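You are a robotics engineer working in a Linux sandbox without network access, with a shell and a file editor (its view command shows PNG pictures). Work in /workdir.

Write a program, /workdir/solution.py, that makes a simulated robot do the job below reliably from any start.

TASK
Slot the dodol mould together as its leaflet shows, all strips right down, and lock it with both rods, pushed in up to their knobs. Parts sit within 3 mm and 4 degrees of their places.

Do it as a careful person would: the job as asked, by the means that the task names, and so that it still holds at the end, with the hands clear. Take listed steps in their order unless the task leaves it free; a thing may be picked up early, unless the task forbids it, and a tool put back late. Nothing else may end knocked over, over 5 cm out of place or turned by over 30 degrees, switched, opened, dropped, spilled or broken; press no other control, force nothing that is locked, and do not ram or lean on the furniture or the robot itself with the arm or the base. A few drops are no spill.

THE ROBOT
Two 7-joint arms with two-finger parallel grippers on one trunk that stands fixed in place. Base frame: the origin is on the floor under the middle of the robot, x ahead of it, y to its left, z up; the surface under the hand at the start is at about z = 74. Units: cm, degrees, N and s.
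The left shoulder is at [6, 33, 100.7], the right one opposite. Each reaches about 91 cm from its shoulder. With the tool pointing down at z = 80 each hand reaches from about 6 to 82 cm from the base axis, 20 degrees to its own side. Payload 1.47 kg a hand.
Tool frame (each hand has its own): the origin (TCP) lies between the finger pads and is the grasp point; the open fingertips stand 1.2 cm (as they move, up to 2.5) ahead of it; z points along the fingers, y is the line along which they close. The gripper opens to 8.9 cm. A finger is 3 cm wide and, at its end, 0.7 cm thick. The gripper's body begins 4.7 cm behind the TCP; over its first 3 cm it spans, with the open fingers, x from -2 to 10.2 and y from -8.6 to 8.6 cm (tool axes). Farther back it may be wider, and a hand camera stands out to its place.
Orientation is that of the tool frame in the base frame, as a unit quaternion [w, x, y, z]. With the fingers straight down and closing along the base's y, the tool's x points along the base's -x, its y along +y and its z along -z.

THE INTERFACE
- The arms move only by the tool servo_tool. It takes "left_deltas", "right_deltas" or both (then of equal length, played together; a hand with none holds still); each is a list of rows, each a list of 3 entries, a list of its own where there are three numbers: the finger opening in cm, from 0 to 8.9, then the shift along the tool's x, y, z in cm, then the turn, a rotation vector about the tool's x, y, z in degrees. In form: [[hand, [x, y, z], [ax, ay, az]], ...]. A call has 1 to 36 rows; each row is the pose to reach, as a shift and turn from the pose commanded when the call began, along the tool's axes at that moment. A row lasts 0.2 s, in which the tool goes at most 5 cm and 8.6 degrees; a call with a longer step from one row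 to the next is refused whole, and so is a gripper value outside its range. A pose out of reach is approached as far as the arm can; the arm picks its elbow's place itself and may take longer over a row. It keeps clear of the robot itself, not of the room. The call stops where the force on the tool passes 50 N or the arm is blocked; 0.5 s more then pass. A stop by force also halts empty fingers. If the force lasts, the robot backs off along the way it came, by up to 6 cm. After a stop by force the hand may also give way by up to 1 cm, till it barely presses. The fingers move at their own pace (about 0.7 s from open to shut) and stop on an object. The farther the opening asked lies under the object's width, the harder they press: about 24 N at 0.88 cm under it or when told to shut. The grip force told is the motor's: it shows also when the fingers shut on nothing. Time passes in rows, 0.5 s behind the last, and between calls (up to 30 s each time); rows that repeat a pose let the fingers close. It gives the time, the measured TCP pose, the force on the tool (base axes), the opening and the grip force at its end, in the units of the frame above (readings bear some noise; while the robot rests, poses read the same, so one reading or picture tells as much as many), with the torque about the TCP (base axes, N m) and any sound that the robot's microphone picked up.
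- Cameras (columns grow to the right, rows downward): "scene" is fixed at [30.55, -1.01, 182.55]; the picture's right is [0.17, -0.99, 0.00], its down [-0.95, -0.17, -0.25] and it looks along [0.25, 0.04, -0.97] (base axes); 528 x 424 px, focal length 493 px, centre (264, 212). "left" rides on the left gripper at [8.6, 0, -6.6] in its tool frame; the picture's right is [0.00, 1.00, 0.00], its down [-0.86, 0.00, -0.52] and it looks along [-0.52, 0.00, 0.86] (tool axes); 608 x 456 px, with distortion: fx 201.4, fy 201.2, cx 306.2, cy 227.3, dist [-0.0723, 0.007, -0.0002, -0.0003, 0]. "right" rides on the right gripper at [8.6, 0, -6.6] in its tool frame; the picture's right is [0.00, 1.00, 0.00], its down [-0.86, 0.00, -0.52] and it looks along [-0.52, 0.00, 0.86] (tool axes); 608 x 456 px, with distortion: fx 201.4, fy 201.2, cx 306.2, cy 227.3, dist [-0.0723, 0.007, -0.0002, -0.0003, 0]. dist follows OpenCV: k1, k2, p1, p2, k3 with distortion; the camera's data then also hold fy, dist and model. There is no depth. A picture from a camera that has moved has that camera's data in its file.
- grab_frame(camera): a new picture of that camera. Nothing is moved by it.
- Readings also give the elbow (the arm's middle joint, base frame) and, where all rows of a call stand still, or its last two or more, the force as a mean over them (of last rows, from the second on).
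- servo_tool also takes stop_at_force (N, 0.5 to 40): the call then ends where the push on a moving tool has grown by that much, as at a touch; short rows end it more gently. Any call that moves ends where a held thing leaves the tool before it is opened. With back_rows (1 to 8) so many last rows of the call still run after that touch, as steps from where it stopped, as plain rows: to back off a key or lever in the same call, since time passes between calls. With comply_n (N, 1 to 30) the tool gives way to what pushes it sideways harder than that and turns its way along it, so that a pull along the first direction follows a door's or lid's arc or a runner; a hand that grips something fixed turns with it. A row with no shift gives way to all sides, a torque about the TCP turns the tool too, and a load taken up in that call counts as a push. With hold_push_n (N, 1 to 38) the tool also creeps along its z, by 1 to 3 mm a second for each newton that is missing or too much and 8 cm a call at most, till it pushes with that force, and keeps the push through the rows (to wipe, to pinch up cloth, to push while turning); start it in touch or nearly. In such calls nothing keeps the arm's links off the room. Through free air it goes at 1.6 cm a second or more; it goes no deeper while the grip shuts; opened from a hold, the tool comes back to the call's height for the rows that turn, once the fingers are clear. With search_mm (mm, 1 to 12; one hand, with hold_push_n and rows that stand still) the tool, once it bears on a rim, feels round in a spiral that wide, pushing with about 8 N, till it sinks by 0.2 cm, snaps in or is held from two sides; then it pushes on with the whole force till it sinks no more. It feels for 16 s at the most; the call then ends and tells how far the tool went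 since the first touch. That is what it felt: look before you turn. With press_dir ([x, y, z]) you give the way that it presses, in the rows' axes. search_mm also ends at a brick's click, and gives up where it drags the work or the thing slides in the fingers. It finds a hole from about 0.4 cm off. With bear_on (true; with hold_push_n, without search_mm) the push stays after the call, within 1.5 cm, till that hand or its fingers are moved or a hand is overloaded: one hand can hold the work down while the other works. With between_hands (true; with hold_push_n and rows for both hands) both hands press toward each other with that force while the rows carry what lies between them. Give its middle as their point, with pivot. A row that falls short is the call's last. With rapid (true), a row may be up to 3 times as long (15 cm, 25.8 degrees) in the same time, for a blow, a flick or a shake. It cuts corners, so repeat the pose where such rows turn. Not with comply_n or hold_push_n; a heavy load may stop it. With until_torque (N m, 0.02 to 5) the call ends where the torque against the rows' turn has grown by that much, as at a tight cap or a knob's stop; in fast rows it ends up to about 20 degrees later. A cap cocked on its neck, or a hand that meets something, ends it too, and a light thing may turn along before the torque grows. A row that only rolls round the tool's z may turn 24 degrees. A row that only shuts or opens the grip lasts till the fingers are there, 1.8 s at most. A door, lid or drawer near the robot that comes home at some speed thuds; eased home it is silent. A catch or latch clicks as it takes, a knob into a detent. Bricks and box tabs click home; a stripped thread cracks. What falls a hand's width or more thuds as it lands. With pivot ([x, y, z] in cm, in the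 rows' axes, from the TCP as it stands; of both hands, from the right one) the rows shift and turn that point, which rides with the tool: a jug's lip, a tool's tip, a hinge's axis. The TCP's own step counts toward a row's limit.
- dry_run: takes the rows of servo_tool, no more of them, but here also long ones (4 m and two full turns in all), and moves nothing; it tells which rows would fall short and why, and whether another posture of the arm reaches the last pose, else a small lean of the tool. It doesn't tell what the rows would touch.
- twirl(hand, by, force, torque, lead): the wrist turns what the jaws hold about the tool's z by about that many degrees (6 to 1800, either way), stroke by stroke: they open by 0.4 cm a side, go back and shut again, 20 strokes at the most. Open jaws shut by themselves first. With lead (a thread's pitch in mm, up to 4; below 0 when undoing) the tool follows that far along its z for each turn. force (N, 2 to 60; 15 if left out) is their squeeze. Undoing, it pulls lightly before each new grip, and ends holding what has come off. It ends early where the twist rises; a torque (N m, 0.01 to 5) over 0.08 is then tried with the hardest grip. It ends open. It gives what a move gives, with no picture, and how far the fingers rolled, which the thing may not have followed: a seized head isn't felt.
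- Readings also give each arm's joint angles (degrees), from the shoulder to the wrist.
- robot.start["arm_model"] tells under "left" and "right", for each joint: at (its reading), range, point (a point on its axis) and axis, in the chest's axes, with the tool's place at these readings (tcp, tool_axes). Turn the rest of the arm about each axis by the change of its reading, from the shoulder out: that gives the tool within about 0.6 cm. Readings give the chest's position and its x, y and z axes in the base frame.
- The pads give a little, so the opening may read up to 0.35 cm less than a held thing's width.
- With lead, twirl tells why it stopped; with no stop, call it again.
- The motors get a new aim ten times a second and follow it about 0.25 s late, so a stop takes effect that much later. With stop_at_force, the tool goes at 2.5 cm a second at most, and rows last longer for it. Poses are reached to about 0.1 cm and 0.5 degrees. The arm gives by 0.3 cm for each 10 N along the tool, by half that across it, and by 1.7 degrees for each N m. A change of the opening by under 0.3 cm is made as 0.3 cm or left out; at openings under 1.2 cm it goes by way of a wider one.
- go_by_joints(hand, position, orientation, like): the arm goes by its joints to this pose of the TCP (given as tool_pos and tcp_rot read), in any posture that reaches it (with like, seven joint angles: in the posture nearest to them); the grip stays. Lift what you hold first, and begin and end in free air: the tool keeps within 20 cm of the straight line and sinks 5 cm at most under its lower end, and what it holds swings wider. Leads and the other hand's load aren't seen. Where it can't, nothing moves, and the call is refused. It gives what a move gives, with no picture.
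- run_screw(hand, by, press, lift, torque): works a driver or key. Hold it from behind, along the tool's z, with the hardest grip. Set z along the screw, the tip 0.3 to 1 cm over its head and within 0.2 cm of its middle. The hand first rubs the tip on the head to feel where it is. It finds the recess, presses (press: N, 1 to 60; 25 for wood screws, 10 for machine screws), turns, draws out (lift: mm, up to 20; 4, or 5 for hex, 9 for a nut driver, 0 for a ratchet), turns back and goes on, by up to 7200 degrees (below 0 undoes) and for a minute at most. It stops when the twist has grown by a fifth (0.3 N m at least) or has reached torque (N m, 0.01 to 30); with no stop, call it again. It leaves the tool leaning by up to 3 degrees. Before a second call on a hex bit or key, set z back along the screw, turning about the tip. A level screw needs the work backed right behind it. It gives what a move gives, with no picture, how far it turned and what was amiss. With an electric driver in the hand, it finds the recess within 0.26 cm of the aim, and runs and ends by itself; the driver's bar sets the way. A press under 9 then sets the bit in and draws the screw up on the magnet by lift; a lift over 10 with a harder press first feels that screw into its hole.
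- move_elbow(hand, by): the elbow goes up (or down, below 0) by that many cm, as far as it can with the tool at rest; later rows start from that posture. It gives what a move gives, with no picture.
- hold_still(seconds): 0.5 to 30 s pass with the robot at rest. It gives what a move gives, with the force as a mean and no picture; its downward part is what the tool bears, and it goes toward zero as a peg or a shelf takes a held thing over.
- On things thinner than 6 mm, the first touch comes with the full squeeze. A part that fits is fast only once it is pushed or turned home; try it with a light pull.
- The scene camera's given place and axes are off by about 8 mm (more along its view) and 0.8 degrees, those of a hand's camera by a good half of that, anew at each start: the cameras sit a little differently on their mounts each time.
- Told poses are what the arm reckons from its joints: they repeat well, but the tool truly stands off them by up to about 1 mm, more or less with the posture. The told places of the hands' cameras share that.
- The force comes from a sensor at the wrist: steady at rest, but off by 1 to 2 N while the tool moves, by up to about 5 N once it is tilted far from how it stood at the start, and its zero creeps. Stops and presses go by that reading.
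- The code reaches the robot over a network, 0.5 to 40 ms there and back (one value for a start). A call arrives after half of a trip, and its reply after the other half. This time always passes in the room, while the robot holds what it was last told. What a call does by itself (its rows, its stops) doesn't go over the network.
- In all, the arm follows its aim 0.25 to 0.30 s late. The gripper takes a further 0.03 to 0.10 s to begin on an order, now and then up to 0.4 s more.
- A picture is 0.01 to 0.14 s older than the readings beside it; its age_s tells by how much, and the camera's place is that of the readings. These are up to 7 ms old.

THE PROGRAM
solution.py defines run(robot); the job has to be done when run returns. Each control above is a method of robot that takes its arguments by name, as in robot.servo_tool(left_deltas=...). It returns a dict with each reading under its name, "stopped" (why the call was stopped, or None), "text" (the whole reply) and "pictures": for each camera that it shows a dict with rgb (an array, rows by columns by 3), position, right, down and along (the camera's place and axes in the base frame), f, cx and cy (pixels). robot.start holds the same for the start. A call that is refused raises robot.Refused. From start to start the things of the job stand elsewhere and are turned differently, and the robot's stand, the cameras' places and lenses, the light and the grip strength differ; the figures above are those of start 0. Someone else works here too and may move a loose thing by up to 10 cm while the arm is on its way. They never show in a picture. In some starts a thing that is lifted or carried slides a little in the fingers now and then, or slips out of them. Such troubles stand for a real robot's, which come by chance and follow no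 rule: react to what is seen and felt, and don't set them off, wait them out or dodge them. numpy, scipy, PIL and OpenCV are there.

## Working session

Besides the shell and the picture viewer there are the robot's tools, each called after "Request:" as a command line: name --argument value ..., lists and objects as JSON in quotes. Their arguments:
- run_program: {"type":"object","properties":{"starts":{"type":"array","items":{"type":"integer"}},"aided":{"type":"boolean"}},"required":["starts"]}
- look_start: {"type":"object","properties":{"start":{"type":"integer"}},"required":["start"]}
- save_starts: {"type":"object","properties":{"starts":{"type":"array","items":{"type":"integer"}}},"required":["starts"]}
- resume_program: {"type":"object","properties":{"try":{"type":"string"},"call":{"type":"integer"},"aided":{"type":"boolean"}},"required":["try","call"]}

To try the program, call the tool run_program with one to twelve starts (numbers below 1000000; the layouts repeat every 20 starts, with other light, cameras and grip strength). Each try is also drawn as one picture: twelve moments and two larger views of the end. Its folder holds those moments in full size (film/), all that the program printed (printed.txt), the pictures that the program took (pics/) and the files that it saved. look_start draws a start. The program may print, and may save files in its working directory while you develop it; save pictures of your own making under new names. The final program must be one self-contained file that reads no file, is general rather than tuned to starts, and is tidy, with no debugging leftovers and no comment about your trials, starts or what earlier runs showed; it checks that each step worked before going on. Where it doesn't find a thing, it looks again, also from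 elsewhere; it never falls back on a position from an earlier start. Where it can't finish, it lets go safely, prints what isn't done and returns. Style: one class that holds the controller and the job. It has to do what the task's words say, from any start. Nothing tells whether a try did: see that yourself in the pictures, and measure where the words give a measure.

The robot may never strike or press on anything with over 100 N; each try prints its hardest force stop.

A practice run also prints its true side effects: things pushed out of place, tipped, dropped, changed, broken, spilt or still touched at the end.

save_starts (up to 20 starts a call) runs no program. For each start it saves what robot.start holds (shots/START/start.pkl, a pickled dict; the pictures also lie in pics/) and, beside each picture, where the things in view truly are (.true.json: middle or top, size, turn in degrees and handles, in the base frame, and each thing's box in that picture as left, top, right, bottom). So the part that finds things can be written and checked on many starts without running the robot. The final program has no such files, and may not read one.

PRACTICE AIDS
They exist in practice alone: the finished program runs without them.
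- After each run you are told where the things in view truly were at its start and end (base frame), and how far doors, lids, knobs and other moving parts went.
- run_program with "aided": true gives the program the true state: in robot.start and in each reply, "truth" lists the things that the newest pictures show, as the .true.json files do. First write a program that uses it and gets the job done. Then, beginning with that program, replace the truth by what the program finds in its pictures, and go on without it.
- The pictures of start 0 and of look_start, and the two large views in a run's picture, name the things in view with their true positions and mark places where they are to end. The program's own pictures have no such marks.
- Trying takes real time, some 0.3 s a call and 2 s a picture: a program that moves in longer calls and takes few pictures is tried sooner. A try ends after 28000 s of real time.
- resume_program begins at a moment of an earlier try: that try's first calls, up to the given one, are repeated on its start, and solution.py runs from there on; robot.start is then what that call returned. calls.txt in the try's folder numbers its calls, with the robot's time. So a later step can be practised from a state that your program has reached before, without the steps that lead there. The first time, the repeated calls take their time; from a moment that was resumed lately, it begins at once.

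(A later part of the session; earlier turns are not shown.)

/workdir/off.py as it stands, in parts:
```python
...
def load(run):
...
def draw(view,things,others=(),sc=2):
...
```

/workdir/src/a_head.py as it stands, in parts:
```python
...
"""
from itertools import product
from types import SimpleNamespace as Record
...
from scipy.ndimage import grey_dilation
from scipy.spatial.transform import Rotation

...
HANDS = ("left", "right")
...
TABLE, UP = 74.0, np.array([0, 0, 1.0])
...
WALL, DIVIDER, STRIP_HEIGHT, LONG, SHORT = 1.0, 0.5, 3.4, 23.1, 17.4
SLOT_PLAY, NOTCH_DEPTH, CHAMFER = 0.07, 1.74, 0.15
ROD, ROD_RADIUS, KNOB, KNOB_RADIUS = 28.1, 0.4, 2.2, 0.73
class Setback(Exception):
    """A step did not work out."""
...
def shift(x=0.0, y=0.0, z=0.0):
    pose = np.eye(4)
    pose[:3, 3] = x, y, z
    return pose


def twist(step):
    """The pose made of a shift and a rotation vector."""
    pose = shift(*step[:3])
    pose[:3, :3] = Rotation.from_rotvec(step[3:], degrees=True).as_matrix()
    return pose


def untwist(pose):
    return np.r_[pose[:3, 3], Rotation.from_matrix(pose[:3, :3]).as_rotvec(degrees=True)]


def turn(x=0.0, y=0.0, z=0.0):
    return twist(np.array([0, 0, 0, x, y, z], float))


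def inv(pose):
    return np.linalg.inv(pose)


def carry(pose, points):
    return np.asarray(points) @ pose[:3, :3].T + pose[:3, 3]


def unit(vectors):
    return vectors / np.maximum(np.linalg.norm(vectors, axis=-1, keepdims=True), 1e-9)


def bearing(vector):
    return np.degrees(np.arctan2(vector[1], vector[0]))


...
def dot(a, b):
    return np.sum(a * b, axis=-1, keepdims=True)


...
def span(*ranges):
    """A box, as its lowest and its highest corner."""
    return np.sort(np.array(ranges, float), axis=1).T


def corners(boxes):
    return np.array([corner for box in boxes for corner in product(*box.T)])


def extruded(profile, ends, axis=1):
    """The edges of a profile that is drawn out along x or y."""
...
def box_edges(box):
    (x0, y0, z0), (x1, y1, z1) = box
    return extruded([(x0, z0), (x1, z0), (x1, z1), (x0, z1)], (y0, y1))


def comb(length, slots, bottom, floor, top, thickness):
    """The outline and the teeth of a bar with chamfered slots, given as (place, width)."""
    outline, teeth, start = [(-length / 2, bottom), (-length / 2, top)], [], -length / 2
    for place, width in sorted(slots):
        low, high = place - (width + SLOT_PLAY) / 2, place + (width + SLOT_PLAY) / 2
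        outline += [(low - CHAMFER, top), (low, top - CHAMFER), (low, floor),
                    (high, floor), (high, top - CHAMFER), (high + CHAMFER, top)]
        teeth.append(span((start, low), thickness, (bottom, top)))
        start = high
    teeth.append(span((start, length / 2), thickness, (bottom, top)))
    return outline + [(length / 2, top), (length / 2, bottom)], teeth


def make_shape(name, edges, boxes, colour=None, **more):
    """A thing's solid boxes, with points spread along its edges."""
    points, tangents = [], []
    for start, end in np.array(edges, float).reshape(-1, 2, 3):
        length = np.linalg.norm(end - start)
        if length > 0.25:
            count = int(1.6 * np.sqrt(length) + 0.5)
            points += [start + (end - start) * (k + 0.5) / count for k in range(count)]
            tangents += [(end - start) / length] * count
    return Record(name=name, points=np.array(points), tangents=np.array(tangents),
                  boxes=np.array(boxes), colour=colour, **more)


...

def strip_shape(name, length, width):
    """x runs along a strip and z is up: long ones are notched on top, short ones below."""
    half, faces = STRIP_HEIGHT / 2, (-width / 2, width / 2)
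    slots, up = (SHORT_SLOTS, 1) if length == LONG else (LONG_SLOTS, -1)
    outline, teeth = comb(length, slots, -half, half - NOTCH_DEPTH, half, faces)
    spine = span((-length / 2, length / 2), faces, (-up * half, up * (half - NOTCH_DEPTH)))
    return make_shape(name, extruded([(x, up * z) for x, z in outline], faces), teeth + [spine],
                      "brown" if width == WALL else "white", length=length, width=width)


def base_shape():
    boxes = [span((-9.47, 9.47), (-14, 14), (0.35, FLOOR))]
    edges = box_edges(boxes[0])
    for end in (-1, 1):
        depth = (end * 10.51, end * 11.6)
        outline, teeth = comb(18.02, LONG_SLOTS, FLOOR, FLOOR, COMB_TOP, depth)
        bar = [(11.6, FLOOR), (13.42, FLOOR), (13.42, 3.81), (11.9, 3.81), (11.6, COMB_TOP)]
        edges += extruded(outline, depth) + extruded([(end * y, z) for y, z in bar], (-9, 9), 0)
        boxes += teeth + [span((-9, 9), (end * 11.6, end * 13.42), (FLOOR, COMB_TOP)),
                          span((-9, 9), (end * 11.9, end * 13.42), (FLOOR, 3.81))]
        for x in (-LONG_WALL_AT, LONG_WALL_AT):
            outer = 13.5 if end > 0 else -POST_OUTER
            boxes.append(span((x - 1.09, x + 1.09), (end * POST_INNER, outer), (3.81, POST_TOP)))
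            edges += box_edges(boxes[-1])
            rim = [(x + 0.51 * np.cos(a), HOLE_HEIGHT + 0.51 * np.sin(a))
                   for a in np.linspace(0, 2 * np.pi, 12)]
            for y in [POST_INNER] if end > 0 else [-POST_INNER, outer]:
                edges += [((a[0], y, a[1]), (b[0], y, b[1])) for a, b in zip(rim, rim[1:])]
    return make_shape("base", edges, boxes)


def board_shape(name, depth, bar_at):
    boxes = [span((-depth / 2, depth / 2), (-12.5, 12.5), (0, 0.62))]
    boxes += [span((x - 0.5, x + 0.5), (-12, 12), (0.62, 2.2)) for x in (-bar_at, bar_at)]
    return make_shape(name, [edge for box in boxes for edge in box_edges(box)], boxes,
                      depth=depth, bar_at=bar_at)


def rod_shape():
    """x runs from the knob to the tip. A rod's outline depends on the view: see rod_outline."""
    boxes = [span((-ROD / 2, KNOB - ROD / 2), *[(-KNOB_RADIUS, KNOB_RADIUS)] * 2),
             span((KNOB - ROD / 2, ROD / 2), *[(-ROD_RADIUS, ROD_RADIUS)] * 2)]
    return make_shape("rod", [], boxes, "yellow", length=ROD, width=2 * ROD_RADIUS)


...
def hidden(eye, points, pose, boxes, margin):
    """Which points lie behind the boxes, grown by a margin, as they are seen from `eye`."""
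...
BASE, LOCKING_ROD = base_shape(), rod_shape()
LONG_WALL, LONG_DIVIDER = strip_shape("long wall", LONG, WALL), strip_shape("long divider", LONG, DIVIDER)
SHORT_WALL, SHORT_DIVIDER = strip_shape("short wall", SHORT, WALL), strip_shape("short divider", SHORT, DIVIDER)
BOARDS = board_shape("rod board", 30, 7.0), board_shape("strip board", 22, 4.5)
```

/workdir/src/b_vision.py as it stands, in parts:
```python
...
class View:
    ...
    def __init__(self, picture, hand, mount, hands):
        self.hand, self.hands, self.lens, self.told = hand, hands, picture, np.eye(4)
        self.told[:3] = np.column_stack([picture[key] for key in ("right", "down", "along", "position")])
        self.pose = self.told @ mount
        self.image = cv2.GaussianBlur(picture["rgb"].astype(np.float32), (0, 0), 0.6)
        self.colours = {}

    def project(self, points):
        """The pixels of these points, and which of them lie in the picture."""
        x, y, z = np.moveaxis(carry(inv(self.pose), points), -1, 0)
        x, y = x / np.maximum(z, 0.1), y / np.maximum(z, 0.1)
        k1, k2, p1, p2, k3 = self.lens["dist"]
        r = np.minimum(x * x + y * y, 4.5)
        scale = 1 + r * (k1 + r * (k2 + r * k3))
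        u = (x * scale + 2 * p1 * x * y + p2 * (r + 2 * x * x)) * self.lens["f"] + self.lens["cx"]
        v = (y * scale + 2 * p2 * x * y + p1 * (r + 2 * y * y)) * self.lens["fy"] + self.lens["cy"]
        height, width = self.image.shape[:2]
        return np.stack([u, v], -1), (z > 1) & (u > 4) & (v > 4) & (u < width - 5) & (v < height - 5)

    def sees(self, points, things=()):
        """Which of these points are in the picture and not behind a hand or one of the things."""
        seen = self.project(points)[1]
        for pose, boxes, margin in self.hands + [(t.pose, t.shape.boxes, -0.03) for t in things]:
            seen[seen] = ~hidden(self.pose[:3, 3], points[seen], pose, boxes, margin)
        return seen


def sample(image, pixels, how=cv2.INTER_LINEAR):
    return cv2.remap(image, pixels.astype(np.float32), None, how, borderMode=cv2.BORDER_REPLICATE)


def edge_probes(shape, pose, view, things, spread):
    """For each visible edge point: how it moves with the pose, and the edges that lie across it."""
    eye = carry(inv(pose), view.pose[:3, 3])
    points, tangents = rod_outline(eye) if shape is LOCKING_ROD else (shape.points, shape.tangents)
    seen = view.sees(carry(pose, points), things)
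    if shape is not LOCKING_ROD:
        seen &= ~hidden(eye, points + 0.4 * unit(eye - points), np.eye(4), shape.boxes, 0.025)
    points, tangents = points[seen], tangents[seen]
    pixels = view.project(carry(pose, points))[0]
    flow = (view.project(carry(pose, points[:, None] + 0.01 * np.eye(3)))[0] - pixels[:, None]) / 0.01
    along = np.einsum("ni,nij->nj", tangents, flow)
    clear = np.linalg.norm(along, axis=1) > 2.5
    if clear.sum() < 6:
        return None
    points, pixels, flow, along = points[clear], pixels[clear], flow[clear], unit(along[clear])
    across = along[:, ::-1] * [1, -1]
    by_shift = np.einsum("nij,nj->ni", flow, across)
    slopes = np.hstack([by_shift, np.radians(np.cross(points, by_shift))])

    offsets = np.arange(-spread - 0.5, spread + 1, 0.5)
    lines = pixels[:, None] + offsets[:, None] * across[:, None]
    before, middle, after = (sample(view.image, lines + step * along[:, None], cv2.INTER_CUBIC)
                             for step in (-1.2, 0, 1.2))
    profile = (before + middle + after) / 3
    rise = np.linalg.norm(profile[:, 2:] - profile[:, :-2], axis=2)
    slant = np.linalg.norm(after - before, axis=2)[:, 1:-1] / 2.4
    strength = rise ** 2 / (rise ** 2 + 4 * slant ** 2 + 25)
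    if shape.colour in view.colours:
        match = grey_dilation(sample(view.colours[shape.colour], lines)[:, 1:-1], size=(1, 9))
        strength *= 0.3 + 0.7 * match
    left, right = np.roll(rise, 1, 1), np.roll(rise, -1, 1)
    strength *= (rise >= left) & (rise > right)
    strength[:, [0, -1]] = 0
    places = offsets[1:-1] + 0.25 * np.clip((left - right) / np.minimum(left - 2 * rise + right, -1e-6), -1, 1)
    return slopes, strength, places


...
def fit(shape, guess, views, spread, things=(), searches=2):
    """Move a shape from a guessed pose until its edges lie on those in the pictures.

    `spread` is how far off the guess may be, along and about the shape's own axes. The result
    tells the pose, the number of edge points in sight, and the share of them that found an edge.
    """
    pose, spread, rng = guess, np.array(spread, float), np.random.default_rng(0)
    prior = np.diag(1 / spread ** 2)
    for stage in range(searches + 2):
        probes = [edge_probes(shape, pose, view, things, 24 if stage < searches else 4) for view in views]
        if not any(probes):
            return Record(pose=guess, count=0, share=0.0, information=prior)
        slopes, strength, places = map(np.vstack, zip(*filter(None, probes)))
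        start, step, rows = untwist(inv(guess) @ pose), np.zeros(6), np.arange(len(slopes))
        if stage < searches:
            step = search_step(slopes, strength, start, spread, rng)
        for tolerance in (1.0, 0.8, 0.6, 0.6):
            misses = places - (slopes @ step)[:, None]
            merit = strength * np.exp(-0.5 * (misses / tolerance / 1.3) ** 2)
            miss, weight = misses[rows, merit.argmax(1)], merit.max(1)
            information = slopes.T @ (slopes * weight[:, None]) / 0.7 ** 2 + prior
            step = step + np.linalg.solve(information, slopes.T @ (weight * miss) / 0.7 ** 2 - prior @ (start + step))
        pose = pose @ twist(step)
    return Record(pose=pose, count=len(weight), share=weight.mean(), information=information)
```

```bash
cd /workdir && cat >> src/b_vision.py <<'E'


def calibrate(views, base):
    """From several views of the base: its pose, and how each camera truly sits on its hand."""
    sightings = []
    for view in views:
        found = fit(BASE, base, [view], [0.8, 0.8, 0.7, 0.8, 0.8, 1.5])
        if found.count > 100 and found.share > SURE:
            doubt = inv(found.information) + np.diag(np.repeat([0.04, 0.08], 3) ** 2)
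            sightings.append((view, inv(found.pose) @ view.pose, np.linalg.cholesky(inv(doubt)).T))
    if any(sum(view.hand == hand for view, _, _ in sightings) < 3 for hand in HANDS):
        raise Setback("the cameras did not see the base well enough")

    def unpack(steps):
        return base @ twist(steps[:6]), dict(zip(HANDS, map(twist, steps[6:].reshape(2, 6))))

    def misfits(steps):
        pose, mounts = unpack(steps)
        return np.concatenate([steps / np.r_[3, 3, 0.1, 0.1, 0.1, 3, [0.5] * 12]] + [
            weights @ untwist(seen @ inv(view.told @ mounts[view.hand]) @ pose)
            for view, seen, weights in sightings])
    return unpack(least_squares(misfits, np.zeros(18), loss="soft_l1", f_scale=2).x)
E
sed -i 's/^from scipy.spatial.transform import Rotation/from scipy.optimize import least_squares\nfrom scipy.spatial.transform import Rotation/' src/a_head.py
sed -i 's/^ROD, ROD_RADIUS, KNOB, KNOB_RADIUS.*/&\n\n# The share of its edge points that a thing must show to count as seen.\nSURE = 0.42/' src/a_head.py
cat > t2.py <<'E'
from off import *
S={}
def label(v,things,pix):
    L=v.lens;K=np.array([[L['f'],0,L['cx']],[0,L['fy'],L['cy']],[0,0,1]])
    d=cv2.undistortPoints(pix[:,None].astype('f8'),K,L['dist'])[:,0];d=np.c_[d,np.ones(len(d))]@v.pose[:3,:3].T;e=v.pose[:3,3]
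    best=np.where(d[:,2]<-.05,(74-e[2])/np.minimum(d[:,2],-.05),1e3);lab=np.array(['table']*len(d),object)
    for t in things:
        M=inv(t.pose);o=carry(M,e);dd=d@M[:3,:3].T
        for k,b in enumerate(t.shape.boxes):
            a,c=(b[0]-o)/dd,(b[1]-o)/dd;n=np.minimum(a,c).max(1);f=np.maximum(a,c).min(1);h=(n<f)&(n>0)&(n<best);best[h]=n[h]
            lab[h]=('plate' if k==0 else 'bbrown') if t.shape is BASE else ('board' if k==0 else 'rack') if t.shape in BOARDS else ('knob' if k==0 else 'rod') if t.shape is LOCKING_ROD else t.shape.colour
    P=e+d*best[:,None];ok=v.sees(P)&(P[:,0]>things[0].pose[0,3]-14)&(P[:,0]<things[0].pose[0,3]+15)&(np.abs(P[:,1]-things[0].pose[1,3])<44)&(best<40);lab[~ok]='x';return lab
for run in ('006_start0','006_start13','006_start17','006_start11'):
    V,T=load(run);T.sort(key=lambda t:t.shape is not BASE);B=T[0]
    t0=time.time();B.pose,M=calibrate([v for v in V if v.tag!='survey'],B.pose);print(run,untwist(B.pose),[untwist(m) for m in M.values()],'%.1f'%(time.time()-t0))
    for v in V:v.pose=v.told@M[v.hand]
    W=[v for v in V if v.tag!='cal']
    for t in T[1:]:
        f=fit(t.shape,t.pose,W,[.2,.2,.1,2,1,.7],[o for o in T if o is not t]);print('  ',t.shape.name,f.count,'%.2f'%f.share,untwist(inv(t.pose)@f.pose)) if run[-1]=='0' else 0;t.pose=f.pose
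    for v in W:
        g=np.mgrid[4:604:2,4:400:2].reshape(2,-1).T;l=[label(v,T,g+o) for o in ([-1.5,0],[1.5,0],[0,1.5],[0,-1.5])];same=np.all([x==l[0] for x in l],0)
        c=np.log(v.image[g[:,1],g[:,0]]+4);f=np.c_[c[:,0]-c[:,1],c[:,1]-c[:,2],c[:,1]]
        for k in set(l[0])-{'x'}:
            m=same&(l[0]==k)
            if m.sum()>10:S.setdefault((run,v.hand),{}).setdefault(k,[]).append(f[m])
for key,d in S.items():
    ref=np.median(np.vstack(d['table']),0);print(key,'table',ref,'per view',np.array([np.median(x[:,2]) for x in d['table']]),'plate',np.median(np.vstack(d['plate']),0)-ref)
    for k in d:d[k]=np.vstack(d[k])-ref
for k in ('table','plate','board','rack','bbrown','brown','white','rod','knob'):
    x=np.vstack([d[k] for d in S.values() if k in d]);print(k,len(x),*[np.percentile(x[:,i],[3,16,50,84,97]) for i in range(3)])
E
python3 t2.py
```

```text
006_start0 [55.4   7.82 73.96 -0.01  0.02 -5.82] [array([-0.12,  0.42, -0.07,  0.16, -0.34,  0.02]), array([ 0.43, -0.22, -0.15,  0.01, -0.06,  0.26])] 0.7
   long divider 517 0.64 [ 0.06 -0.02  0.02  0.26 -0.24  0.17]
   long wall 489 0.36 [ 0.11 -0.01  0.06 -0.5  -0.11  0.46]
   long wall 585 0.62 [ 0.1  -0.02  0.07  0.27 -0.34  0.22]
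   long divider 560 0.65 [ 0.07 -0.01  0.11  0.16 -0.34  0.28]
   short divider 402 0.61 [-0.04  0.06  0.03  0.55  0.09  0.24]
   short wall 380 0.59 [-0.03  0.11  0.    0.61  0.08  0.3 ]
   short divider 300 0.54 [-0.03  0.03 -0.01  0.31  0.19  0.2 ]
   short wall 312 0.66 [-0.03  0.06 -0.01  0.71  0.05  0.31]
   short divider 295 0.54 [-0.11  0.07 -0.03 -0.57  0.23  0.17]
   rod 484 0.56 [ 0.14  0.02  0.11 -0.   -0.3   0.38]
   rod 476 0.54 [ 0.12 -0.09  0.18  0.   -0.45 -0.16]
   strip board 412 0.58 [-0.04  0.04  0.14  0.09 -0.07  0.3 ]
   rod board 457 0.42 [ 0.02 -0.02 -0.1  -1.4  -0.33  0.33]
006_start13 [70.44 -2.04 74.02 -0.05  0.03  6.14] [array([-0.25,  0.5 , -0.62,  0.42, -0.09, -0.31]), array([-0.33,  0.01, -0.25,  0.03, -0.2 , -0.08])] 0.6
006_start17 [68.68  8.12 74.01 -0.04  0.02  5.03] [array([ 0.03, -0.07,  0.22, -0.44, -0.19,  0.01]), array([-0.23,  0.66,  0.86, -0.11,  0.01,  0.27])] 0.6
006_start11 [49.21  8.8  74.    0.01  0.07  3.71] [array([ 0.15, -0.17,  0.32, -0.06,  0.2 ,  0.15]), array([ 0.21, -0.07, -0.32, -0.04,  0.28, -0.18])] 0.6
('006_start0', 'left') table [0.15 0.16 4.58] per view [4.62 4.52 4.6  4.55 4.6 ] plate [0.03 0.14 0.6 ]
('006_start0', 'right') table [0.18 0.2  4.6 ] per view [4.68 4.54 4.61 4.58 4.58] plate [0.03 0.14 0.55]
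('006_start13', 'left') table [0.11 0.11 4.56] per view [4.43 4.59 4.61 4.53 4.55] plate [0.04 0.16 0.55]
('006_start13', 'right') table [0.11 0.09 4.58] per view [4.51 4.5  4.62 4.65 4.62] plate [0.04 0.15 0.51]
('006_start17', 'left') table [0.09 0.12 4.57] per view [4.58 4.54 4.54 4.62 4.58] plate [0.04 0.15 0.57]
('006_start17', 'right') table [0.1  0.15 4.73] per view [4.73 4.71 4.71 4.75 4.75] plate [0.04 0.15 0.52]
('006_start11', 'left') table [0.13 0.14 4.54] per view [4.67 4.5  4.52 4.5  4.55] plate [0.02 0.13 0.54]
('006_start11', 'right') table [0.07 0.13 4.6 ] per view [4.92 4.63 4.61 4.51 4.56] plate [0.03 0.13 0.53]
table 164386 [-0.03 -0.01  0.    0.01  0.03] [-0.06 -0.03  0.    0.02  0.05] [-0.35 -0.15  0.    0.14  0.27]
plate 142146 [-0.    0.01  0.03  0.05  0.09] [0.07 0.1  0.14 0.2  0.25] [-0.15  0.4   0.54  0.65  0.72]
board 126546 [0.   0.02 0.05 0.07 0.1 ] [-0.01  0.04  0.11  0.16  0.2 ] [-0.26  0.02  0.28  0.47  0.58]
rack 14051 [-0.02 -0.    0.02  0.06  0.14] [0.03 0.07 0.12 0.21 0.34] [-0.59 -0.09  0.33  0.54  0.68]
bbrown 57419 [0.1  0.16 0.23 0.32 0.36] [-0.02  0.05  0.19  0.42  0.75] [-1.05 -0.75 -0.29  0.03  0.17]
brown 37478 [0.09 0.15 0.23 0.29 0.33] [-0.03  0.04  0.24  0.37  0.44] [-1.04 -0.87 -0.51  0.07  0.22]
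white 45376 [-0.12 -0.1  -0.05 -0.02  0.01] [-0.15 -0.11 -0.05  0.    0.04] [-0.17 -0.01  0.28  0.7   0.91]
rod 10751 [-0.01  0.    0.02  0.06  0.12] [0.15 0.19 0.25 0.32 0.42] [-0.36  0.02  0.4   0.55  0.64]
knob 522 [0.08 0.26 0.53 0.72 0.84] [-0.14 -0.1   0.02  0.16  0.31] [-1.27 -0.75 -0.3   0.04  0.29]
```

```bash
cd /workdir && python3 - <<'E'
s=open('src/b_vision.py').read()
s=s.replace('''        self.colours = {}

''','''        self.colours = {}

    def shade(self, points):
        """The typical colour at these points, as redness, yellowness and brightness."""
        points = points[self.sees(points)]
        return np.median(shades(sample(self.image, self.project(points)[0][None])[0]), axis=0)

    def sort_colours(self, plate):
        """Tell how much each pixel looks like each material, given the shade of the base's plate."""
        red, yellow, bright = np.moveaxis(shades(self.image) - plate.astype(np.float32), -1, 0)
        self.colours = {
            "brown": ramp(red, 0.06, 0.13) * ramp(red, 0.48, 0.36) * ramp(bright, 0, -0.2),
            "red": ramp(red, 0.28, 0.45) * ramp(yellow - red, -0.15, -0.3),
            "white": ramp(yellow + red, -0.13, -0.22) * ramp(bright, -0.55, -0.15),
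            "yellow": ramp(yellow - red, 0.03, 0.12) * ramp(bright, -1.0, -0.6),
            "tan": ramp(yellow, -0.13, -0.07) * ramp(red, 0.12, 0.06) * ramp(bright, -0.7, -0.4)}

''')
s=s.replace('''        return seen


def sample''','''        return seen

    def uncovered(self, things):
        """A mask that is 0 where the picture shows a hand or one of the things."""
        mask = np.ones(self.image.shape[:2], np.float32)
        for pose, boxes, margin in self.hands + [(t.pose, t.shape.boxes, 0.2) for t in things]:
            for low, high in boxes + [[-margin], [margin]]:
                axis = np.argmax(high - low)
                rims = corners([(low, np.where(np.arange(3) == axis, low, high))])
                steps = np.linspace(0, high - low, int(max(high - low) / 3) + 2) * np.eye(3)[axis]
                pixels, inside = self.project(carry(pose, rims + steps[:, None]))
                for k in np.flatnonzero(inside[:-1].any(1) | inside[1:].any(1)):
                    hull = cv2.convexHull(pixels[k:k + 2].reshape(-1, 2).round().astype(np.int32))
                    cv2.fillConvexPoly(mask, hull, 0)
        return mask


def ramp(values, zero, one):
    return np.clip((values - zero) / (one - zero), 0, 1)


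def shades(rgb):
    red, green, blue = np.moveaxis(np.log(rgb + 4), -1, 0)
    return np.stack([red - green, green - blue, green], -1)


def sample''')
s=s.replace('''        x, y = x / np.maximum(z, 0.1), y / np.maximum(z, 0.1)
        k1, k2, p1, p2, k3 = self.lens["dist"]
        r = np.minimum(x * x + y * y, 4.5)
''','''        depth = np.maximum(z, np.hypot(x, y) / 2.8)
        x, y = x / depth, y / depth
        k1, k2, p1, p2, k3 = self.lens["dist"]
        r = x * x + y * y
''')
s+='''

def colour_volume(views, colour, grid, known):
    """How well the pictures agree on a colour at each point of a grid, known things left out."""
    total, weight = 0, 0.25
    for view in views:
        pixels, inside = view.project(grid)
        pixels = pixels.reshape(-1, grid.shape[2], 2)
        free = sample(view.uncovered([t for t in known if colour in t.shape.pattern]), pixels)
        worth = free.reshape(inside.shape) * inside * (25 / np.linalg.norm(grid - view.pose[:3, 3], axis=-1)) ** 2
        total, weight = total + worth * sample(view.colours[colour], pixels).reshape(inside.shape), weight + worth
    return (total / weight).astype(np.float32)


def likely_places(shape, views, middle, known):
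    """Level poses at which a shape's pattern of colours fits the table best, the best first."""
    xs, ys = middle[0] + np.arange(-33, 27, GRID), middle[1] + np.arange(-66, 66, GRID)
    heights = middle[2] + np.array(shape.heights)
    grid = np.stack(np.meshgrid(heights, xs, ys, indexing="ij"), -1)[..., [1, 2, 0]]
    volumes = {colour: colour_volume(views, colour, grid, known) for colour in shape.pattern}
    maps = {colour: volume.max(0) ** 2 for colour, volume in volumes.items()}
    offsets = np.stack(np.meshgrid(*[np.arange(-70, 71) * GRID] * 2, [0], indexing="ij"), -1)[:, :, 0]
    headings, scores = np.arange(0, 360 if shape is LOCKING_ROD else 180, 2.5), []
    for heading in headings:
        x, y = np.moveaxis(carry(turn(z=-heading), offsets), -1, 0)[:2]
        score = 0
        for colour, patches in shape.pattern.items():
            kernel = 0
            for weight, (x0, x1), (y0, y1) in patches:
                patch = ramp(np.minimum(x - x0, x1 - x), -GRID / 2, GRID / 2) * ramp(
                    np.minimum(y - y0, y1 - y), -GRID / 2, GRID / 2)
                kernel = kernel + weight * patch / patch.sum()
            score = score + cv2.filter2D(maps[colour], -1, kernel.astype(np.float32), borderType=cv2.BORDER_CONSTANT)
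        scores.append(score)
    best, heading_at = np.max(scores, 0), headings[np.argmax(scores, 0)]
    while best.max() > 0.12:
        cell = np.unravel_index(best.argmax(), best.shape)
        pose = shift(xs[cell[0]], ys[cell[1]]) @ turn(z=heading_at[cell])
        x, y = np.moveaxis(carry(inv(pose), grid[0]), -1, 0)[:2]
        best[(np.abs(x) < 8) & (np.abs(y) < 1.8)] = 0
        on_line = (np.abs(x) < 8.5) & (np.abs(y) < 0.4)
        columns = next(iter(volumes.values()))[:, on_line] ** 4 + 1e-9
        slope, level = np.polyfit(x[on_line], heights @ columns / columns.sum(0), 1, w=columns.max(0) ** 0.25)
        yield pose @ shift(z=level) @ turn(y=-np.degrees(np.arctan(slope)))


def postures(shape, place):
    """The ways in which a shape may lie at a place, each with the doubt that is left about it."""
    if shape.colour is None:
        level = shift(*place[:2, 3], TABLE) @ turn(z=bearing(place[:, 0]))
        return [(level @ turn(z=angle), [1.2, 1.2, 0.1, 0.1, 0.1, 2.5]) for angle in (0, 90)]
    if shape is LOCKING_ROD:
        return [(place, [0.7, 0.4, 0.8, 0.01, 3, 1.5])]
    return [(place @ turn(x=angle), [0.8, 0.7, 0.7, 12, 3, 3]) for angle in (0, 90, 180, 270)]


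def find(shapes, views, middle, known):
    """Search the table for one of these shapes, which share their colours, and measure it."""
    for shape in shapes:
        for place in islice(likely_places(shape, views, middle, known), 3):
            fits = [(fit(kind, guess, views, spread, known, 3), kind)
                    for kind in shapes for guess, spread in postures(kind, place)]
            found, kind = max(fits, key=lambda pair: pair[0].share * min(pair[0].count, 120))
            DEBUG(shape, place, fits)
            if found.share > SURE and found.count > 80:
                return Record(shape=kind, pose=found.pose)
    return None
'''
open('src/b_vision.py','w').write(s)
s=open('src/a_head.py').read()
s=s.replace('from itertools import product','from itertools import islice, product')
s=s.replace('SURE = 0.42','SURE = 0.42\nGRID = 0.3')
s=s.replace('''def make_shape(name, edges, boxes, colour=None, **more):
    """A thing's solid boxes, with points spread along its edges."""
''','''def make_shape(name, edges, boxes, pattern, heights, colour=None, **more):
    """A thing's solid boxes, with points spread along its edges.

    Its pattern tells how it looks from above: for each colour, weighted patches (weight, x range,
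    y range) that should or should not show it. They are sought at the heights given.
    """
''')
s=s.replace("boxes=np.array(boxes), colour=colour, **more)","boxes=np.array(boxes), pattern=pattern, heights=heights, colour=colour, **more)")
s=s.replace('''    return make_shape(name, extruded([(x, up * z) for x, z in outline], faces), teeth + [spine],
                      "brown" if width == WALL else "white", length=length, width=width)''','''    colour, ends = "brown" if width == WALL else "white", (-length / 2, length / 2)
    patches = [(1, ends, faces), (-0.35, ends, (-2.8, -2)), (-0.35, ends, (2, 2.8)),
               (-0.2, (ends[0] - 2.5, ends[0] - 0.5), faces), (-0.2, (ends[1] + 0.5, ends[1] + 2.5), faces)]
    return make_shape(name, extruded([(x, up * z) for x, z in outline], faces), teeth + [spine],
                      {colour: patches}, LYING_HEIGHTS, colour, length=length, width=width)''')
s=s.replace('''    return make_shape("base", edges, boxes)''','''    bars = [(0.5, (-9, 9), (-13.4, -10.5)), (0.5, (-9, 9), (10.5, 13.4)), (-0.5, (-9, 9), (-9, 9))]
    return make_shape("base", edges, boxes, {"brown": bars, "tan": [(0.3, (-9, 9), (-9, 9))]}, [2.8])''')
s=s.replace('''    return make_shape(name, [edge for box in boxes for edge in box_edges(box)], boxes,
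                      depth=depth, bar_at=bar_at)''','''    patches = [(3, (-depth / 2, depth / 2), (-12.5, 12.5)), (-2.2, (-depth / 2 - 2, depth / 2 + 2), (-14.5, 14.5))]
    return make_shape(name, [edge for box in boxes for edge in box_edges(box)], boxes, {"tan": patches}, [0.6])''')
s=s.replace('''    return make_shape("rod", [], boxes, "yellow", length=ROD, width=2 * ROD_RADIUS)''','''    shaft, knob = boxes[1][:, 0], boxes[0][:, 0]
    pattern = {"yellow": [(0.7, shaft, (-0.3, 0.3)), (-0.3, shaft, (-1.6, -0.9)), (-0.3, shaft, (0.9, 1.6))],
               "red": [(0.8, knob, (-0.6, 0.6))]}
    return make_shape("rod", [], boxes, pattern, LYING_HEIGHTS, "yellow", length=ROD, width=2 * ROD_RADIUS)''')
s=s.replace('GRID = 0.3','GRID, LYING_HEIGHTS = 0.3, np.arange(0.5, 7.5, 0.8)')
open('src/a_head.py','w').write(s)
E
cat > t3.py <<'E'
import off
from off import *
def dbg(shape,place,fits): print('   ',shape.name,place[:3,3],round(bearing(place[:,0])),' '.join('%s%.2f/%d'%(k.name[0],f.share,f.count) for f,k in fits))
off.DEBUG=dbg
for run in sys.argv[1:]:
    V,T=load(run);T.sort(key=lambda t:t.shape is not BASE);t0=time.time()
    F=[v for v in V if v.tag=='first']
    area=np.stack(np.meshgrid(np.arange(45,85.),np.arange(-50,50.),[74.]),-1).reshape(-1,3)
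    for v in F:v.sort_colours(v.shade(area)+[.02,.1,.35])
    B=find([BASE],F,np.array([62,0,74.]),[]);print(run,untwist(B.pose),time.time()-t0)
    if abs(bearing(B.pose[:,0]))>90:B.pose=B.pose@turn(z=180)
    B.pose,M=calibrate([v for v in V if v.tag!='survey'],B.pose)
    for v in V:v.pose=v.told@M[v.hand]
    pl=carry(B.pose,np.stack(np.meshgrid(np.arange(-8,8.1),np.arange(-8,8.1),[1.8]),-1).reshape(-1,3))
    P={h:np.median([v.shade(pl) for v in V if v.tag=='cal' and v.hand==h],0) for h in HANDS}
    W=[v for v in V if v.tag!='cal']
    for v in W:v.sort_colours(P[v.hand])
    K=[B]
    for shapes,n in (([LONG_WALL,SHORT_WALL],2),([SHORT_WALL,LONG_WALL],2),([LONG_DIVIDER,SHORT_DIVIDER],2),([SHORT_DIVIDER,LONG_DIVIDER],3),([LOCKING_ROD],2),(BOARDS,2)):
        for i in range(n):
            t0=time.time();f=find(shapes,W,B.pose[:3,3],K)
            if f is None:print('NONE');continue
            K.append(f);t=min((t for t in T if t.shape is f.shape),key=lambda t:np.linalg.norm(t.pose[:3,3]-f.pose[:3,3]))
            print(f.shape.name,f.pose[:3,3]-t.pose[:3,3],'tilt %.0f/%d'%(np.degrees(np.arccos(f.pose[2,2])),t.tilt),'%.1fs'%(time.time()-t0))
    cv2.imwrite('tmp/m.png',np.vstack([np.hstack([draw(W[i],K)[:700] for i in r]) for r in ((4,5),(6,7))])[::1])
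E
python3 t3.py 006_start0
```

```text
Traceback (most recent call last):
  File "/workdir/t3.py", line 10, in <module>
    B=find([BASE],F,np.array([62,0,74.]),[]);print(run,untwist(B.pose),time.time()-t0)
  File "<string>", line 546, in find
  File "<string>", line 506, in likely_places
  File "<string>", line 495, in colour_volume
  File "<string>", line 362, in uncovered
  File "<string>", line 140, in corners
AttributeError: 'tuple' object has no attribute 'T'
```

```bash
cd /workdir && sed -i 's/for box in boxes for corner in product(\*box.T)/for box in boxes for corner in product(*np.transpose(box))/' src/a_head.py && python3 t3.py 006_start0
```

```text
    base [55.4  7.8 76.8] 175 b0.42/687 b0.17/782
    base [55.1  6.  76.8] 178 b0.38/686 b0.19/812
    base [63.5  6.9 76.8] 172 b0.18/716 b0.14/781Traceback (most recent call last):
  File "/workdir/t3.py", line 10, in <module>
    B=find([BASE],F,np.array([62,0,74.]),[]);print(run,untwist(B.pose),time.time()-t0)
                                                               ^^^^^^
AttributeError: 'NoneType' object has no attribute 'pose'
```

```bash
cd /workdir && python3 - <<'E'
s=open('src/b_vision.py').read()
s=s.replace('''        return [(level @ turn(z=angle), [1.2, 1.2, 0.1, 0.1, 0.1, 2.5]) for angle in (0, 90)]''','''        slack = 0.5 if shape is BASE else 0.05
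        return [(level @ turn(z=angle), [1.2, 1.2, slack, slack, slack, 2.5]) for angle in (0, 90)]''')
open('src/b_vision.py','w').write(s)
E
sed -i 's/B=find(\[BASE\],F,/B=find([BASE],F[:1],/' t3.py; python3 t3.py 006_start0
```

```text
    base [56.3  7.5 76.8] 172 b0.68/337 b0.16/362
006_start0 [ 55.75   7.43  73.86   0.28   0.73 174.25] 0.843041181564331
    long wall [55.4  52.52 75.75] 2 l0.17/632 l0.27/623 l0.21/340 l0.46/497 s0.20/296 s0.40/412 s0.19/549 s0.20/515
long wall [ 0.16 -0.05 -0.07] tilt 92/90 1.7s
    long wall [53.9  39.32 76.69] 178 l0.58/594 l0.32/568 l0.44/315 l0.25/490 s0.39/285 s0.25/394 s0.50/489 s0.22/480
long wall [ 0.1  -0.02  0.02] tilt 0/0 1.7s
    short wall [ 55.4  -26.68  76.98] 5 s0.55/363 s0.19/580 s0.28/645 s0.18/577 l0.21/787 l0.13/610 l0.24/438 l0.16/699
short wall [-0.03  0.05 -0.06] tilt 1/0 1.9s
    short wall [ 54.2  -17.68  76.65] 5 s0.51/417 s0.20/502 s0.26/657 s0.25/529 l0.20/787 l0.17/771 l0.22/498 l0.14/604
short wall [-0.04  0.1  -0.04] tilt 1/0 2.0s
    long divider [53.9  35.42 78.29] 178 l0.58/571 l0.26/564 l0.32/409 l0.35/454 s0.23/336 s0.22/367 s0.43/457 s0.27/442
long divider [ 0.06 -0.02  0.07] tilt 0/0 1.8s
    long divider [54.2  48.32 77.98] 178 l0.58/527 l0.26/528 l0.35/330 l0.32/533 s0.34/294 s0.22/455 s0.53/435 s0.16/384
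long divider [ 0.06 -0.03 -0.04] tilt 0/0 1.8s
    short divider [ 54.5  -22.18  78.28] 5 s0.41/300 s0.21/516 s0.37/496 s0.18/481 l0.28/588 l0.16/566 l0.26/362 l0.17/591
    short divider [ 56.   -31.18  78.25] 5 s0.35/264 s0.19/439 s0.37/454 s0.22/394 l0.28/598 l0.16/564 l0.15/330 l0.19/566
    short divider [ 53.6  -12.88  78.21] 5 s0.41/418 s0.17/541 s0.33/570 s0.21/548 l0.25/679 l0.18/633 l0.19/467 l0.18/609
    long divider [ 53.9  -22.18  78.24] 5 s0.41/300 s0.21/516 s0.31/490 s0.18/482 l0.28/588 l0.17/528 l0.27/344 l0.17/591
    long divider [ 56.6  -31.18  78.24] 7 s0.23/271 s0.20/465 s0.37/451 s0.20/419 l0.25/582 l0.16/565 l0.16/329 l0.17/541
    long divider [ 54.5  -12.88  78.25] 5 s0.41/418 s0.21/514 s0.33/568 s0.20/529 l0.23/675 l0.17/632 l0.15/454 l0.18/624
NONE
    short divider [ 54.5  -22.18  78.28] 5 s0.41/300 s0.21/516 s0.37/496 s0.18/481 l0.28/588 l0.16/566 l0.26/362 l0.17/591
    short divider [ 56.   -31.18  78.25] 5 s0.35/264 s0.19/439 s0.37/454 s0.22/394 l0.28/598 l0.16/564 l0.15/330 l0.19/566
    short divider [ 53.6  -12.88  78.21] 5 s0.41/418 s0.17/541 s0.33/570 s0.21/548 l0.25/679 l0.18/633 l0.19/467 l0.18/609
    long divider [ 53.9  -22.18  78.24] 5 s0.41/300 s0.21/516 s0.31/490 s0.18/482 l0.28/588 l0.17/528 l0.27/344 l0.17/591
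    long divider [ 56.6  -31.18  78.24] 7 s0.23/271 s0.20/465 s0.37/451 s0.20/419 l0.25/582 l0.16/565 l0.16/329 l0.17/541
    long divider [ 54.5  -12.88  78.25] 5 s0.41/418 s0.21/514 s0.33/568 s0.20/529 l0.23/675 l0.17/632 l0.15/454 l0.18/624
NONE
    short divider [ 54.5  -22.18  78.28] 5 s0.41/300 s0.21/516 s0.37/496 s0.18/481 l0.28/588 l0.16/566 l0.26/362 l0.17/591
    short divider [ 56.   -31.18  78.25] 5 s0.35/264 s0.19/439 s0.37/454 s0.22/394 l0.28/598 l0.16/564 l0.15/330 l0.19/566
    short divider [ 53.6  -12.88  78.21] 5 s0.41/418 s0.17/541 s0.33/570 s0.21/548 l0.25/679 l0.18/633 l0.19/467 l0.18/609
    long divider [ 53.9  -22.18  78.24] 5 s0.41/300 s0.21/516 s0.31/490 s0.18/482 l0.28/588 l0.17/528 l0.27/344 l0.17/591
    long divider [ 56.6  -31.18  78.24] 7 s0.23/271 s0.20/465 s0.37/451 s0.20/419 l0.25/582 l0.16/565 l0.16/329 l0.17/541
    long divider [ 54.5  -12.88  78.25] 5 s0.41/418 s0.21/514 s0.33/568 s0.20/529 l0.23/675 l0.17/632 l0.15/454 l0.18/624
NONE
    rod [53.6  27.32 76.  ] -3 r0.39/521
    rod [53.6  30.92 76.1 ] -3 r0.41/532
    rod [27.8  33.02 76.64] 172 r0.09/281
NONE
    rod [53.6  27.32 76.  ] -3 r0.39/521
    rod [53.6  30.92 76.1 ] -3 r0.41/532
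    rod [27.8  33.02 76.64] 172 r0.09/281
NONE
    rod board [53.9  37.82 74.5 ] 178 r0.45/480 r0.29/511 s0.27/440 s0.34/485
rod board [ 0.17 -0.04  0.09] tilt 0/0 0.9s
    rod board [ 58.1  -21.88  74.5 ] 5 r0.31/529 r0.28/526 s0.50/511 s0.31/509
strip board [-0.05  0.01  0.08] tilt 0/0 0.9s
```

```bash
cd /workdir && cat > t4.py <<'E'
from off import *
rows=[]
for run,ids in (('006_start0',(4,5)),('006_start17',(4,5))):
    V,T=load(run);B=[t for t in T if t.shape is BASE][0]
    B.pose,M=calibrate([v for v in V if v.tag!='survey'],B.pose)
    for v in V:v.pose=v.told@M[v.hand]
    pl=carry(B.pose,np.stack(np.meshgrid(np.arange(-8,8.1),np.arange(-8,8.1),[1.8]),-1).reshape(-1,3))
    P={h:np.median([v.shade(pl) for v in V if v.tag=='cal' and v.hand==h],0) for h in HANDS}
    W=[v for v in V if v.tag!='cal']
    for i in ids:
        v=W[i];v.sort_colours(P[v.hand]);c=v.colours;s=shades(v.image)-P[v.hand]
        a=c['brown'][...,None]*[0,70,160]+c['white'][...,None]*[255,255,255]+c['yellow'][...,None]*[0,200,120]+c['red'][...,None]*[0,0,255]+c['tan'][...,None]*[90,40,0]
        g=np.dstack([np.clip(128-(s[...,0]+s[...,1]+.17)*900,0,255)]*3)
        rows.append(np.hstack([cv2.resize(np.clip(x,0,255).astype('u1')[40:290,140:460],None,fx=1.5,fy=1.5) for x in (v.lens['rgb'][...,::-1],a,g)]))
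cv2.imwrite('tmp/m.png',np.vstack(rows))
E
python3 t4.py
```

```text
(no output)
```

View /workdir/tmp/m.png

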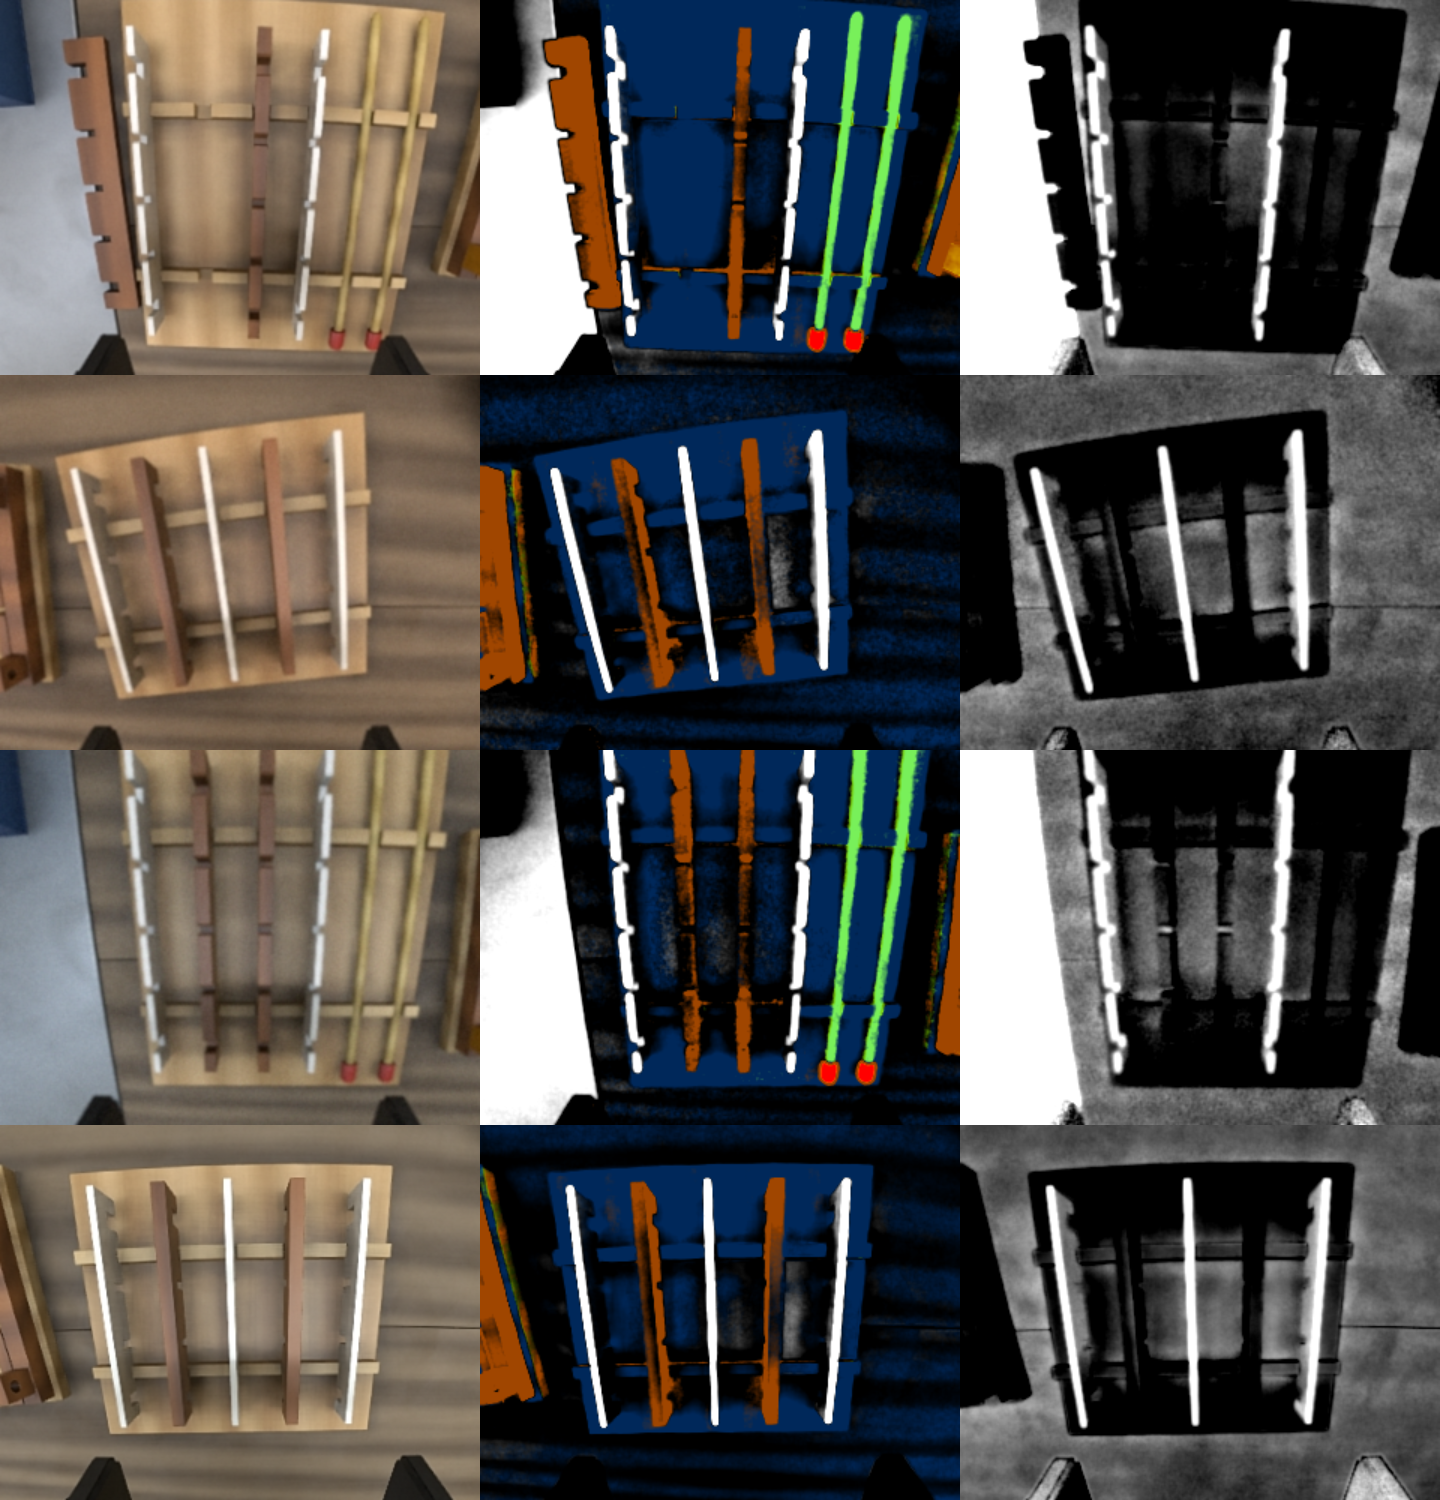

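```bash
cd /workdir && python3 - <<'E'
s=open('src/a_head.py').read()
s=s.replace("teeth.append(span((start, low), thickness, (bottom, top)))","teeth.append(span((start, low), thickness, (floor, top)))")
s=s.replace("teeth.append(span((start, length / 2), thickness, (bottom, top)))","teeth.append(span((start, length / 2), thickness, (floor, top)))")
s=s.replace('''    spine = span((-length / 2, length / 2), faces, (-up * half, up * (half - NOTCH_DEPTH)))
''','''    boxes = np.sort(np.multiply(teeth + [span((-length / 2, length / 2), faces, (-half, half - NOTCH_DEPTH))],
                                [1, 1, up]), axis=1)
''')
s=s.replace('''    return make_shape(name, extruded([(x, up * z) for x, z in outline], faces), teeth + [spine],
                      {colour: patches}, LYING_HEIGHTS, colour, length=length, width=width)''','''    return make_shape(name, extruded([(x, up * z) for x, z in outline], faces), boxes, {colour: patches},
                      LYING_HEIGHTS, colour, length=length, width=width, skin=skin(boxes))''')
s=s.replace('''def strip_shape(''','''def skin(boxes):
    """Points spread over the faces of some boxes, with their normals and the areas they stand for."""
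    points, normals, areas = [], [], []
    for (low, high), normal in product(boxes, np.vstack([np.eye(3), -np.eye(3)])):
        size = np.where(normal == 0, high - low, 1)
        counts = np.maximum(np.round(size / [0.4, 1, 0.8]) * (normal == 0), 1).astype(int)
        for cell in np.ndindex(*counts):
            share = np.where(normal == 0, np.add(cell, 0.5) / counts, normal > 0)
            points.append(low + (high - low) * share + 0.02 * normal)
            normals.append(normal)
            areas.append(np.prod(size / counts))
    return np.array(points), np.array(normals), np.array(areas)


def strip_shape(''')
s=s.replace('''    return make_shape("rod", [], boxes, pattern, LYING_HEIGHTS, "yellow", length=ROD, width=2 * ROD_RADIUS)''','''    return make_shape("rod", [], boxes, pattern, LYING_HEIGHTS, "yellow", length=ROD, width=2 * ROD_RADIUS,
                      skin=skin([span(shaft, (-0.15, 0.15), (-0.15, 0.15))]))''')
s=s.replace('SURE = 0.42','SURE = 0.36')
open('src/a_head.py','w').write(s)
s=open('src/b_vision.py').read()
s=s.replace('''"brown": ramp(red, 0.06, 0.13) *''','''"brown": ramp(red - 0.3 * np.minimum(yellow, 0.1), 0.06, 0.11) *''')
s=s.replace('''def edge_probes(shape, pose, view, things, spread):''','''def edge_probes(shape, pose, view, things, searching):''')
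s=s.replace('''    offsets = np.arange(-spread - 0.5, spread + 1, 0.5)''','''    offsets = np.arange(-49, 50) / 2 if searching else np.arange(-9, 10) / 2''')
s=s.replace('''    if shape.colour in view.colours:''','''    if searching and shape.colour:''').replace("strength *= 0.3 + 0.7 * match","strength *= 0.5 + 0.5 * match")
s=s.replace("24 if stage < searches else 4","stage < searches")
a=s.index('def find(')
s=s[:a]+'''def colour_support(shape, pose, views, things):
    """How much of a part's surface is in sight, and the share of that which shows its colour."""
    points, normals, areas = shape.skin
    if shape.colour == "white":
        areas = areas * (normals @ pose[2, :3] > 0.6)
    seen_area = good_area = 1e-6
    for view in views:
        eye = carry(inv(pose), view.pose[:3, 3])
        facing = dot(normals, unit(eye - points))[:, 0] * areas
        seen = (facing > 0) & view.sees(carry(pose, points), things)
        if shape is not LOCKING_ROD:
            seen &= ~hidden(eye, points, np.eye(4), shape.boxes, 0)
        if seen.any():
            pixels = view.project(carry(pose, points[seen]))[0]
            seen_area += facing[seen].sum()
            good_area += facing[seen] @ sample(view.colours[shape.colour], pixels[None])[0]
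    return seen_area, good_area / seen_area


def measure(shape, guess, views, spread, things=(), searches=2):
    """Fit a shape, and judge by its edges and its colour whether it is really there."""
    found = fit(shape, guess, views, spread, things, searches)
    area, coloured = colour_support(shape, found.pose, views, things) if shape.colour else (1, 1)
    found.shape, found.merit = shape, area * (coloured - 0.5) * found.share ** 2
    found.sure = found.count > 40 and found.share > SURE and coloured > 0.55
    found.coloured = coloured
    return found


def find(shapes, views, middle, known):
    """Search the table for one of these shapes, which share their colours, and measure it."""
    for shape in shapes:
        for place in islice(likely_places(shape, views, middle, known), 3):
            tries = [measure(kind, guess, views, spread, known, 3)
                     for kind in shapes for guess, spread in postures(kind, place)]
            DEBUG(shape, place, tries)
            best = max(tries, key=lambda found: found.merit)
            if best.sure:
                return best
    return None
'''
open('src/b_vision.py','w').write(s)
E
sed -i "s|^def dbg.*|def dbg(shape,place,fits): print('   ',shape.name,place[:3,3],round(bearing(place[:,0])),' '.join('%s%d:%.2f/%.2f/%.1f'%(f.shape.name[0],fits.index(f)%4,f.share,f.coloured,f.merit) for f in sorted(fits,key=lambda f:-f.merit)[:4]),end=' ')|" t3.py; python3 t3.py 006_start0 006_start13
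```

```text
Traceback (most recent call last):
  File "/workdir/t3.py", line 10, in <module>
    B=find([BASE],F[:1],np.array([62,0,74.]),[]);print(run,untwist(B.pose),time.time()-t0)
  File "<string>", line 595, in find
  File "/workdir/t3.py", line 3, in dbg
    def dbg(shape,place,fits): print('   ',shape.name,place[:3,3],round(bearing(place[:,0])),' '.join('%s%d:%.2f/%.2f/%.1f'%(f.shape.name[0],fits.index(f)%4,f.share,f.coloured,f.merit) for f in sorted(fits,key=lambda f:-f.merit)[:4]),end=' ')
                                                                                             ~~~~~~~~^^^^^^^^^^^^^^^^^^^^^^^^^^^^^^^^^^^^^^^^^^^^^^^^^^^^^^^^^^^^^^^^^^^^^^^^^^^^^^^^^^^^^^^^^^^^^^^^^^^^^^^^^^^^^^^^^^^^^^^^^^^^^^^^^^^^
  File "/workdir/t3.py", line 3, in <genexpr>
    def dbg(shape,place,fits): print('   ',shape.name,place[:3,3],round(bearing(place[:,0])),' '.join('%s%d:%.2f/%.2f/%.1f'%(f.shape.name[0],fits.index(f)%4,f.share,f.coloured,f.merit) for f in sorted(fits,key=lambda f:-f.merit)[:4]),end=' ')
                                                                                                                                             ~~~~~~~~~~^^^
ValueError: The truth value of an array with more than one element is ambiguous. Use a.any() or a.all()
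```

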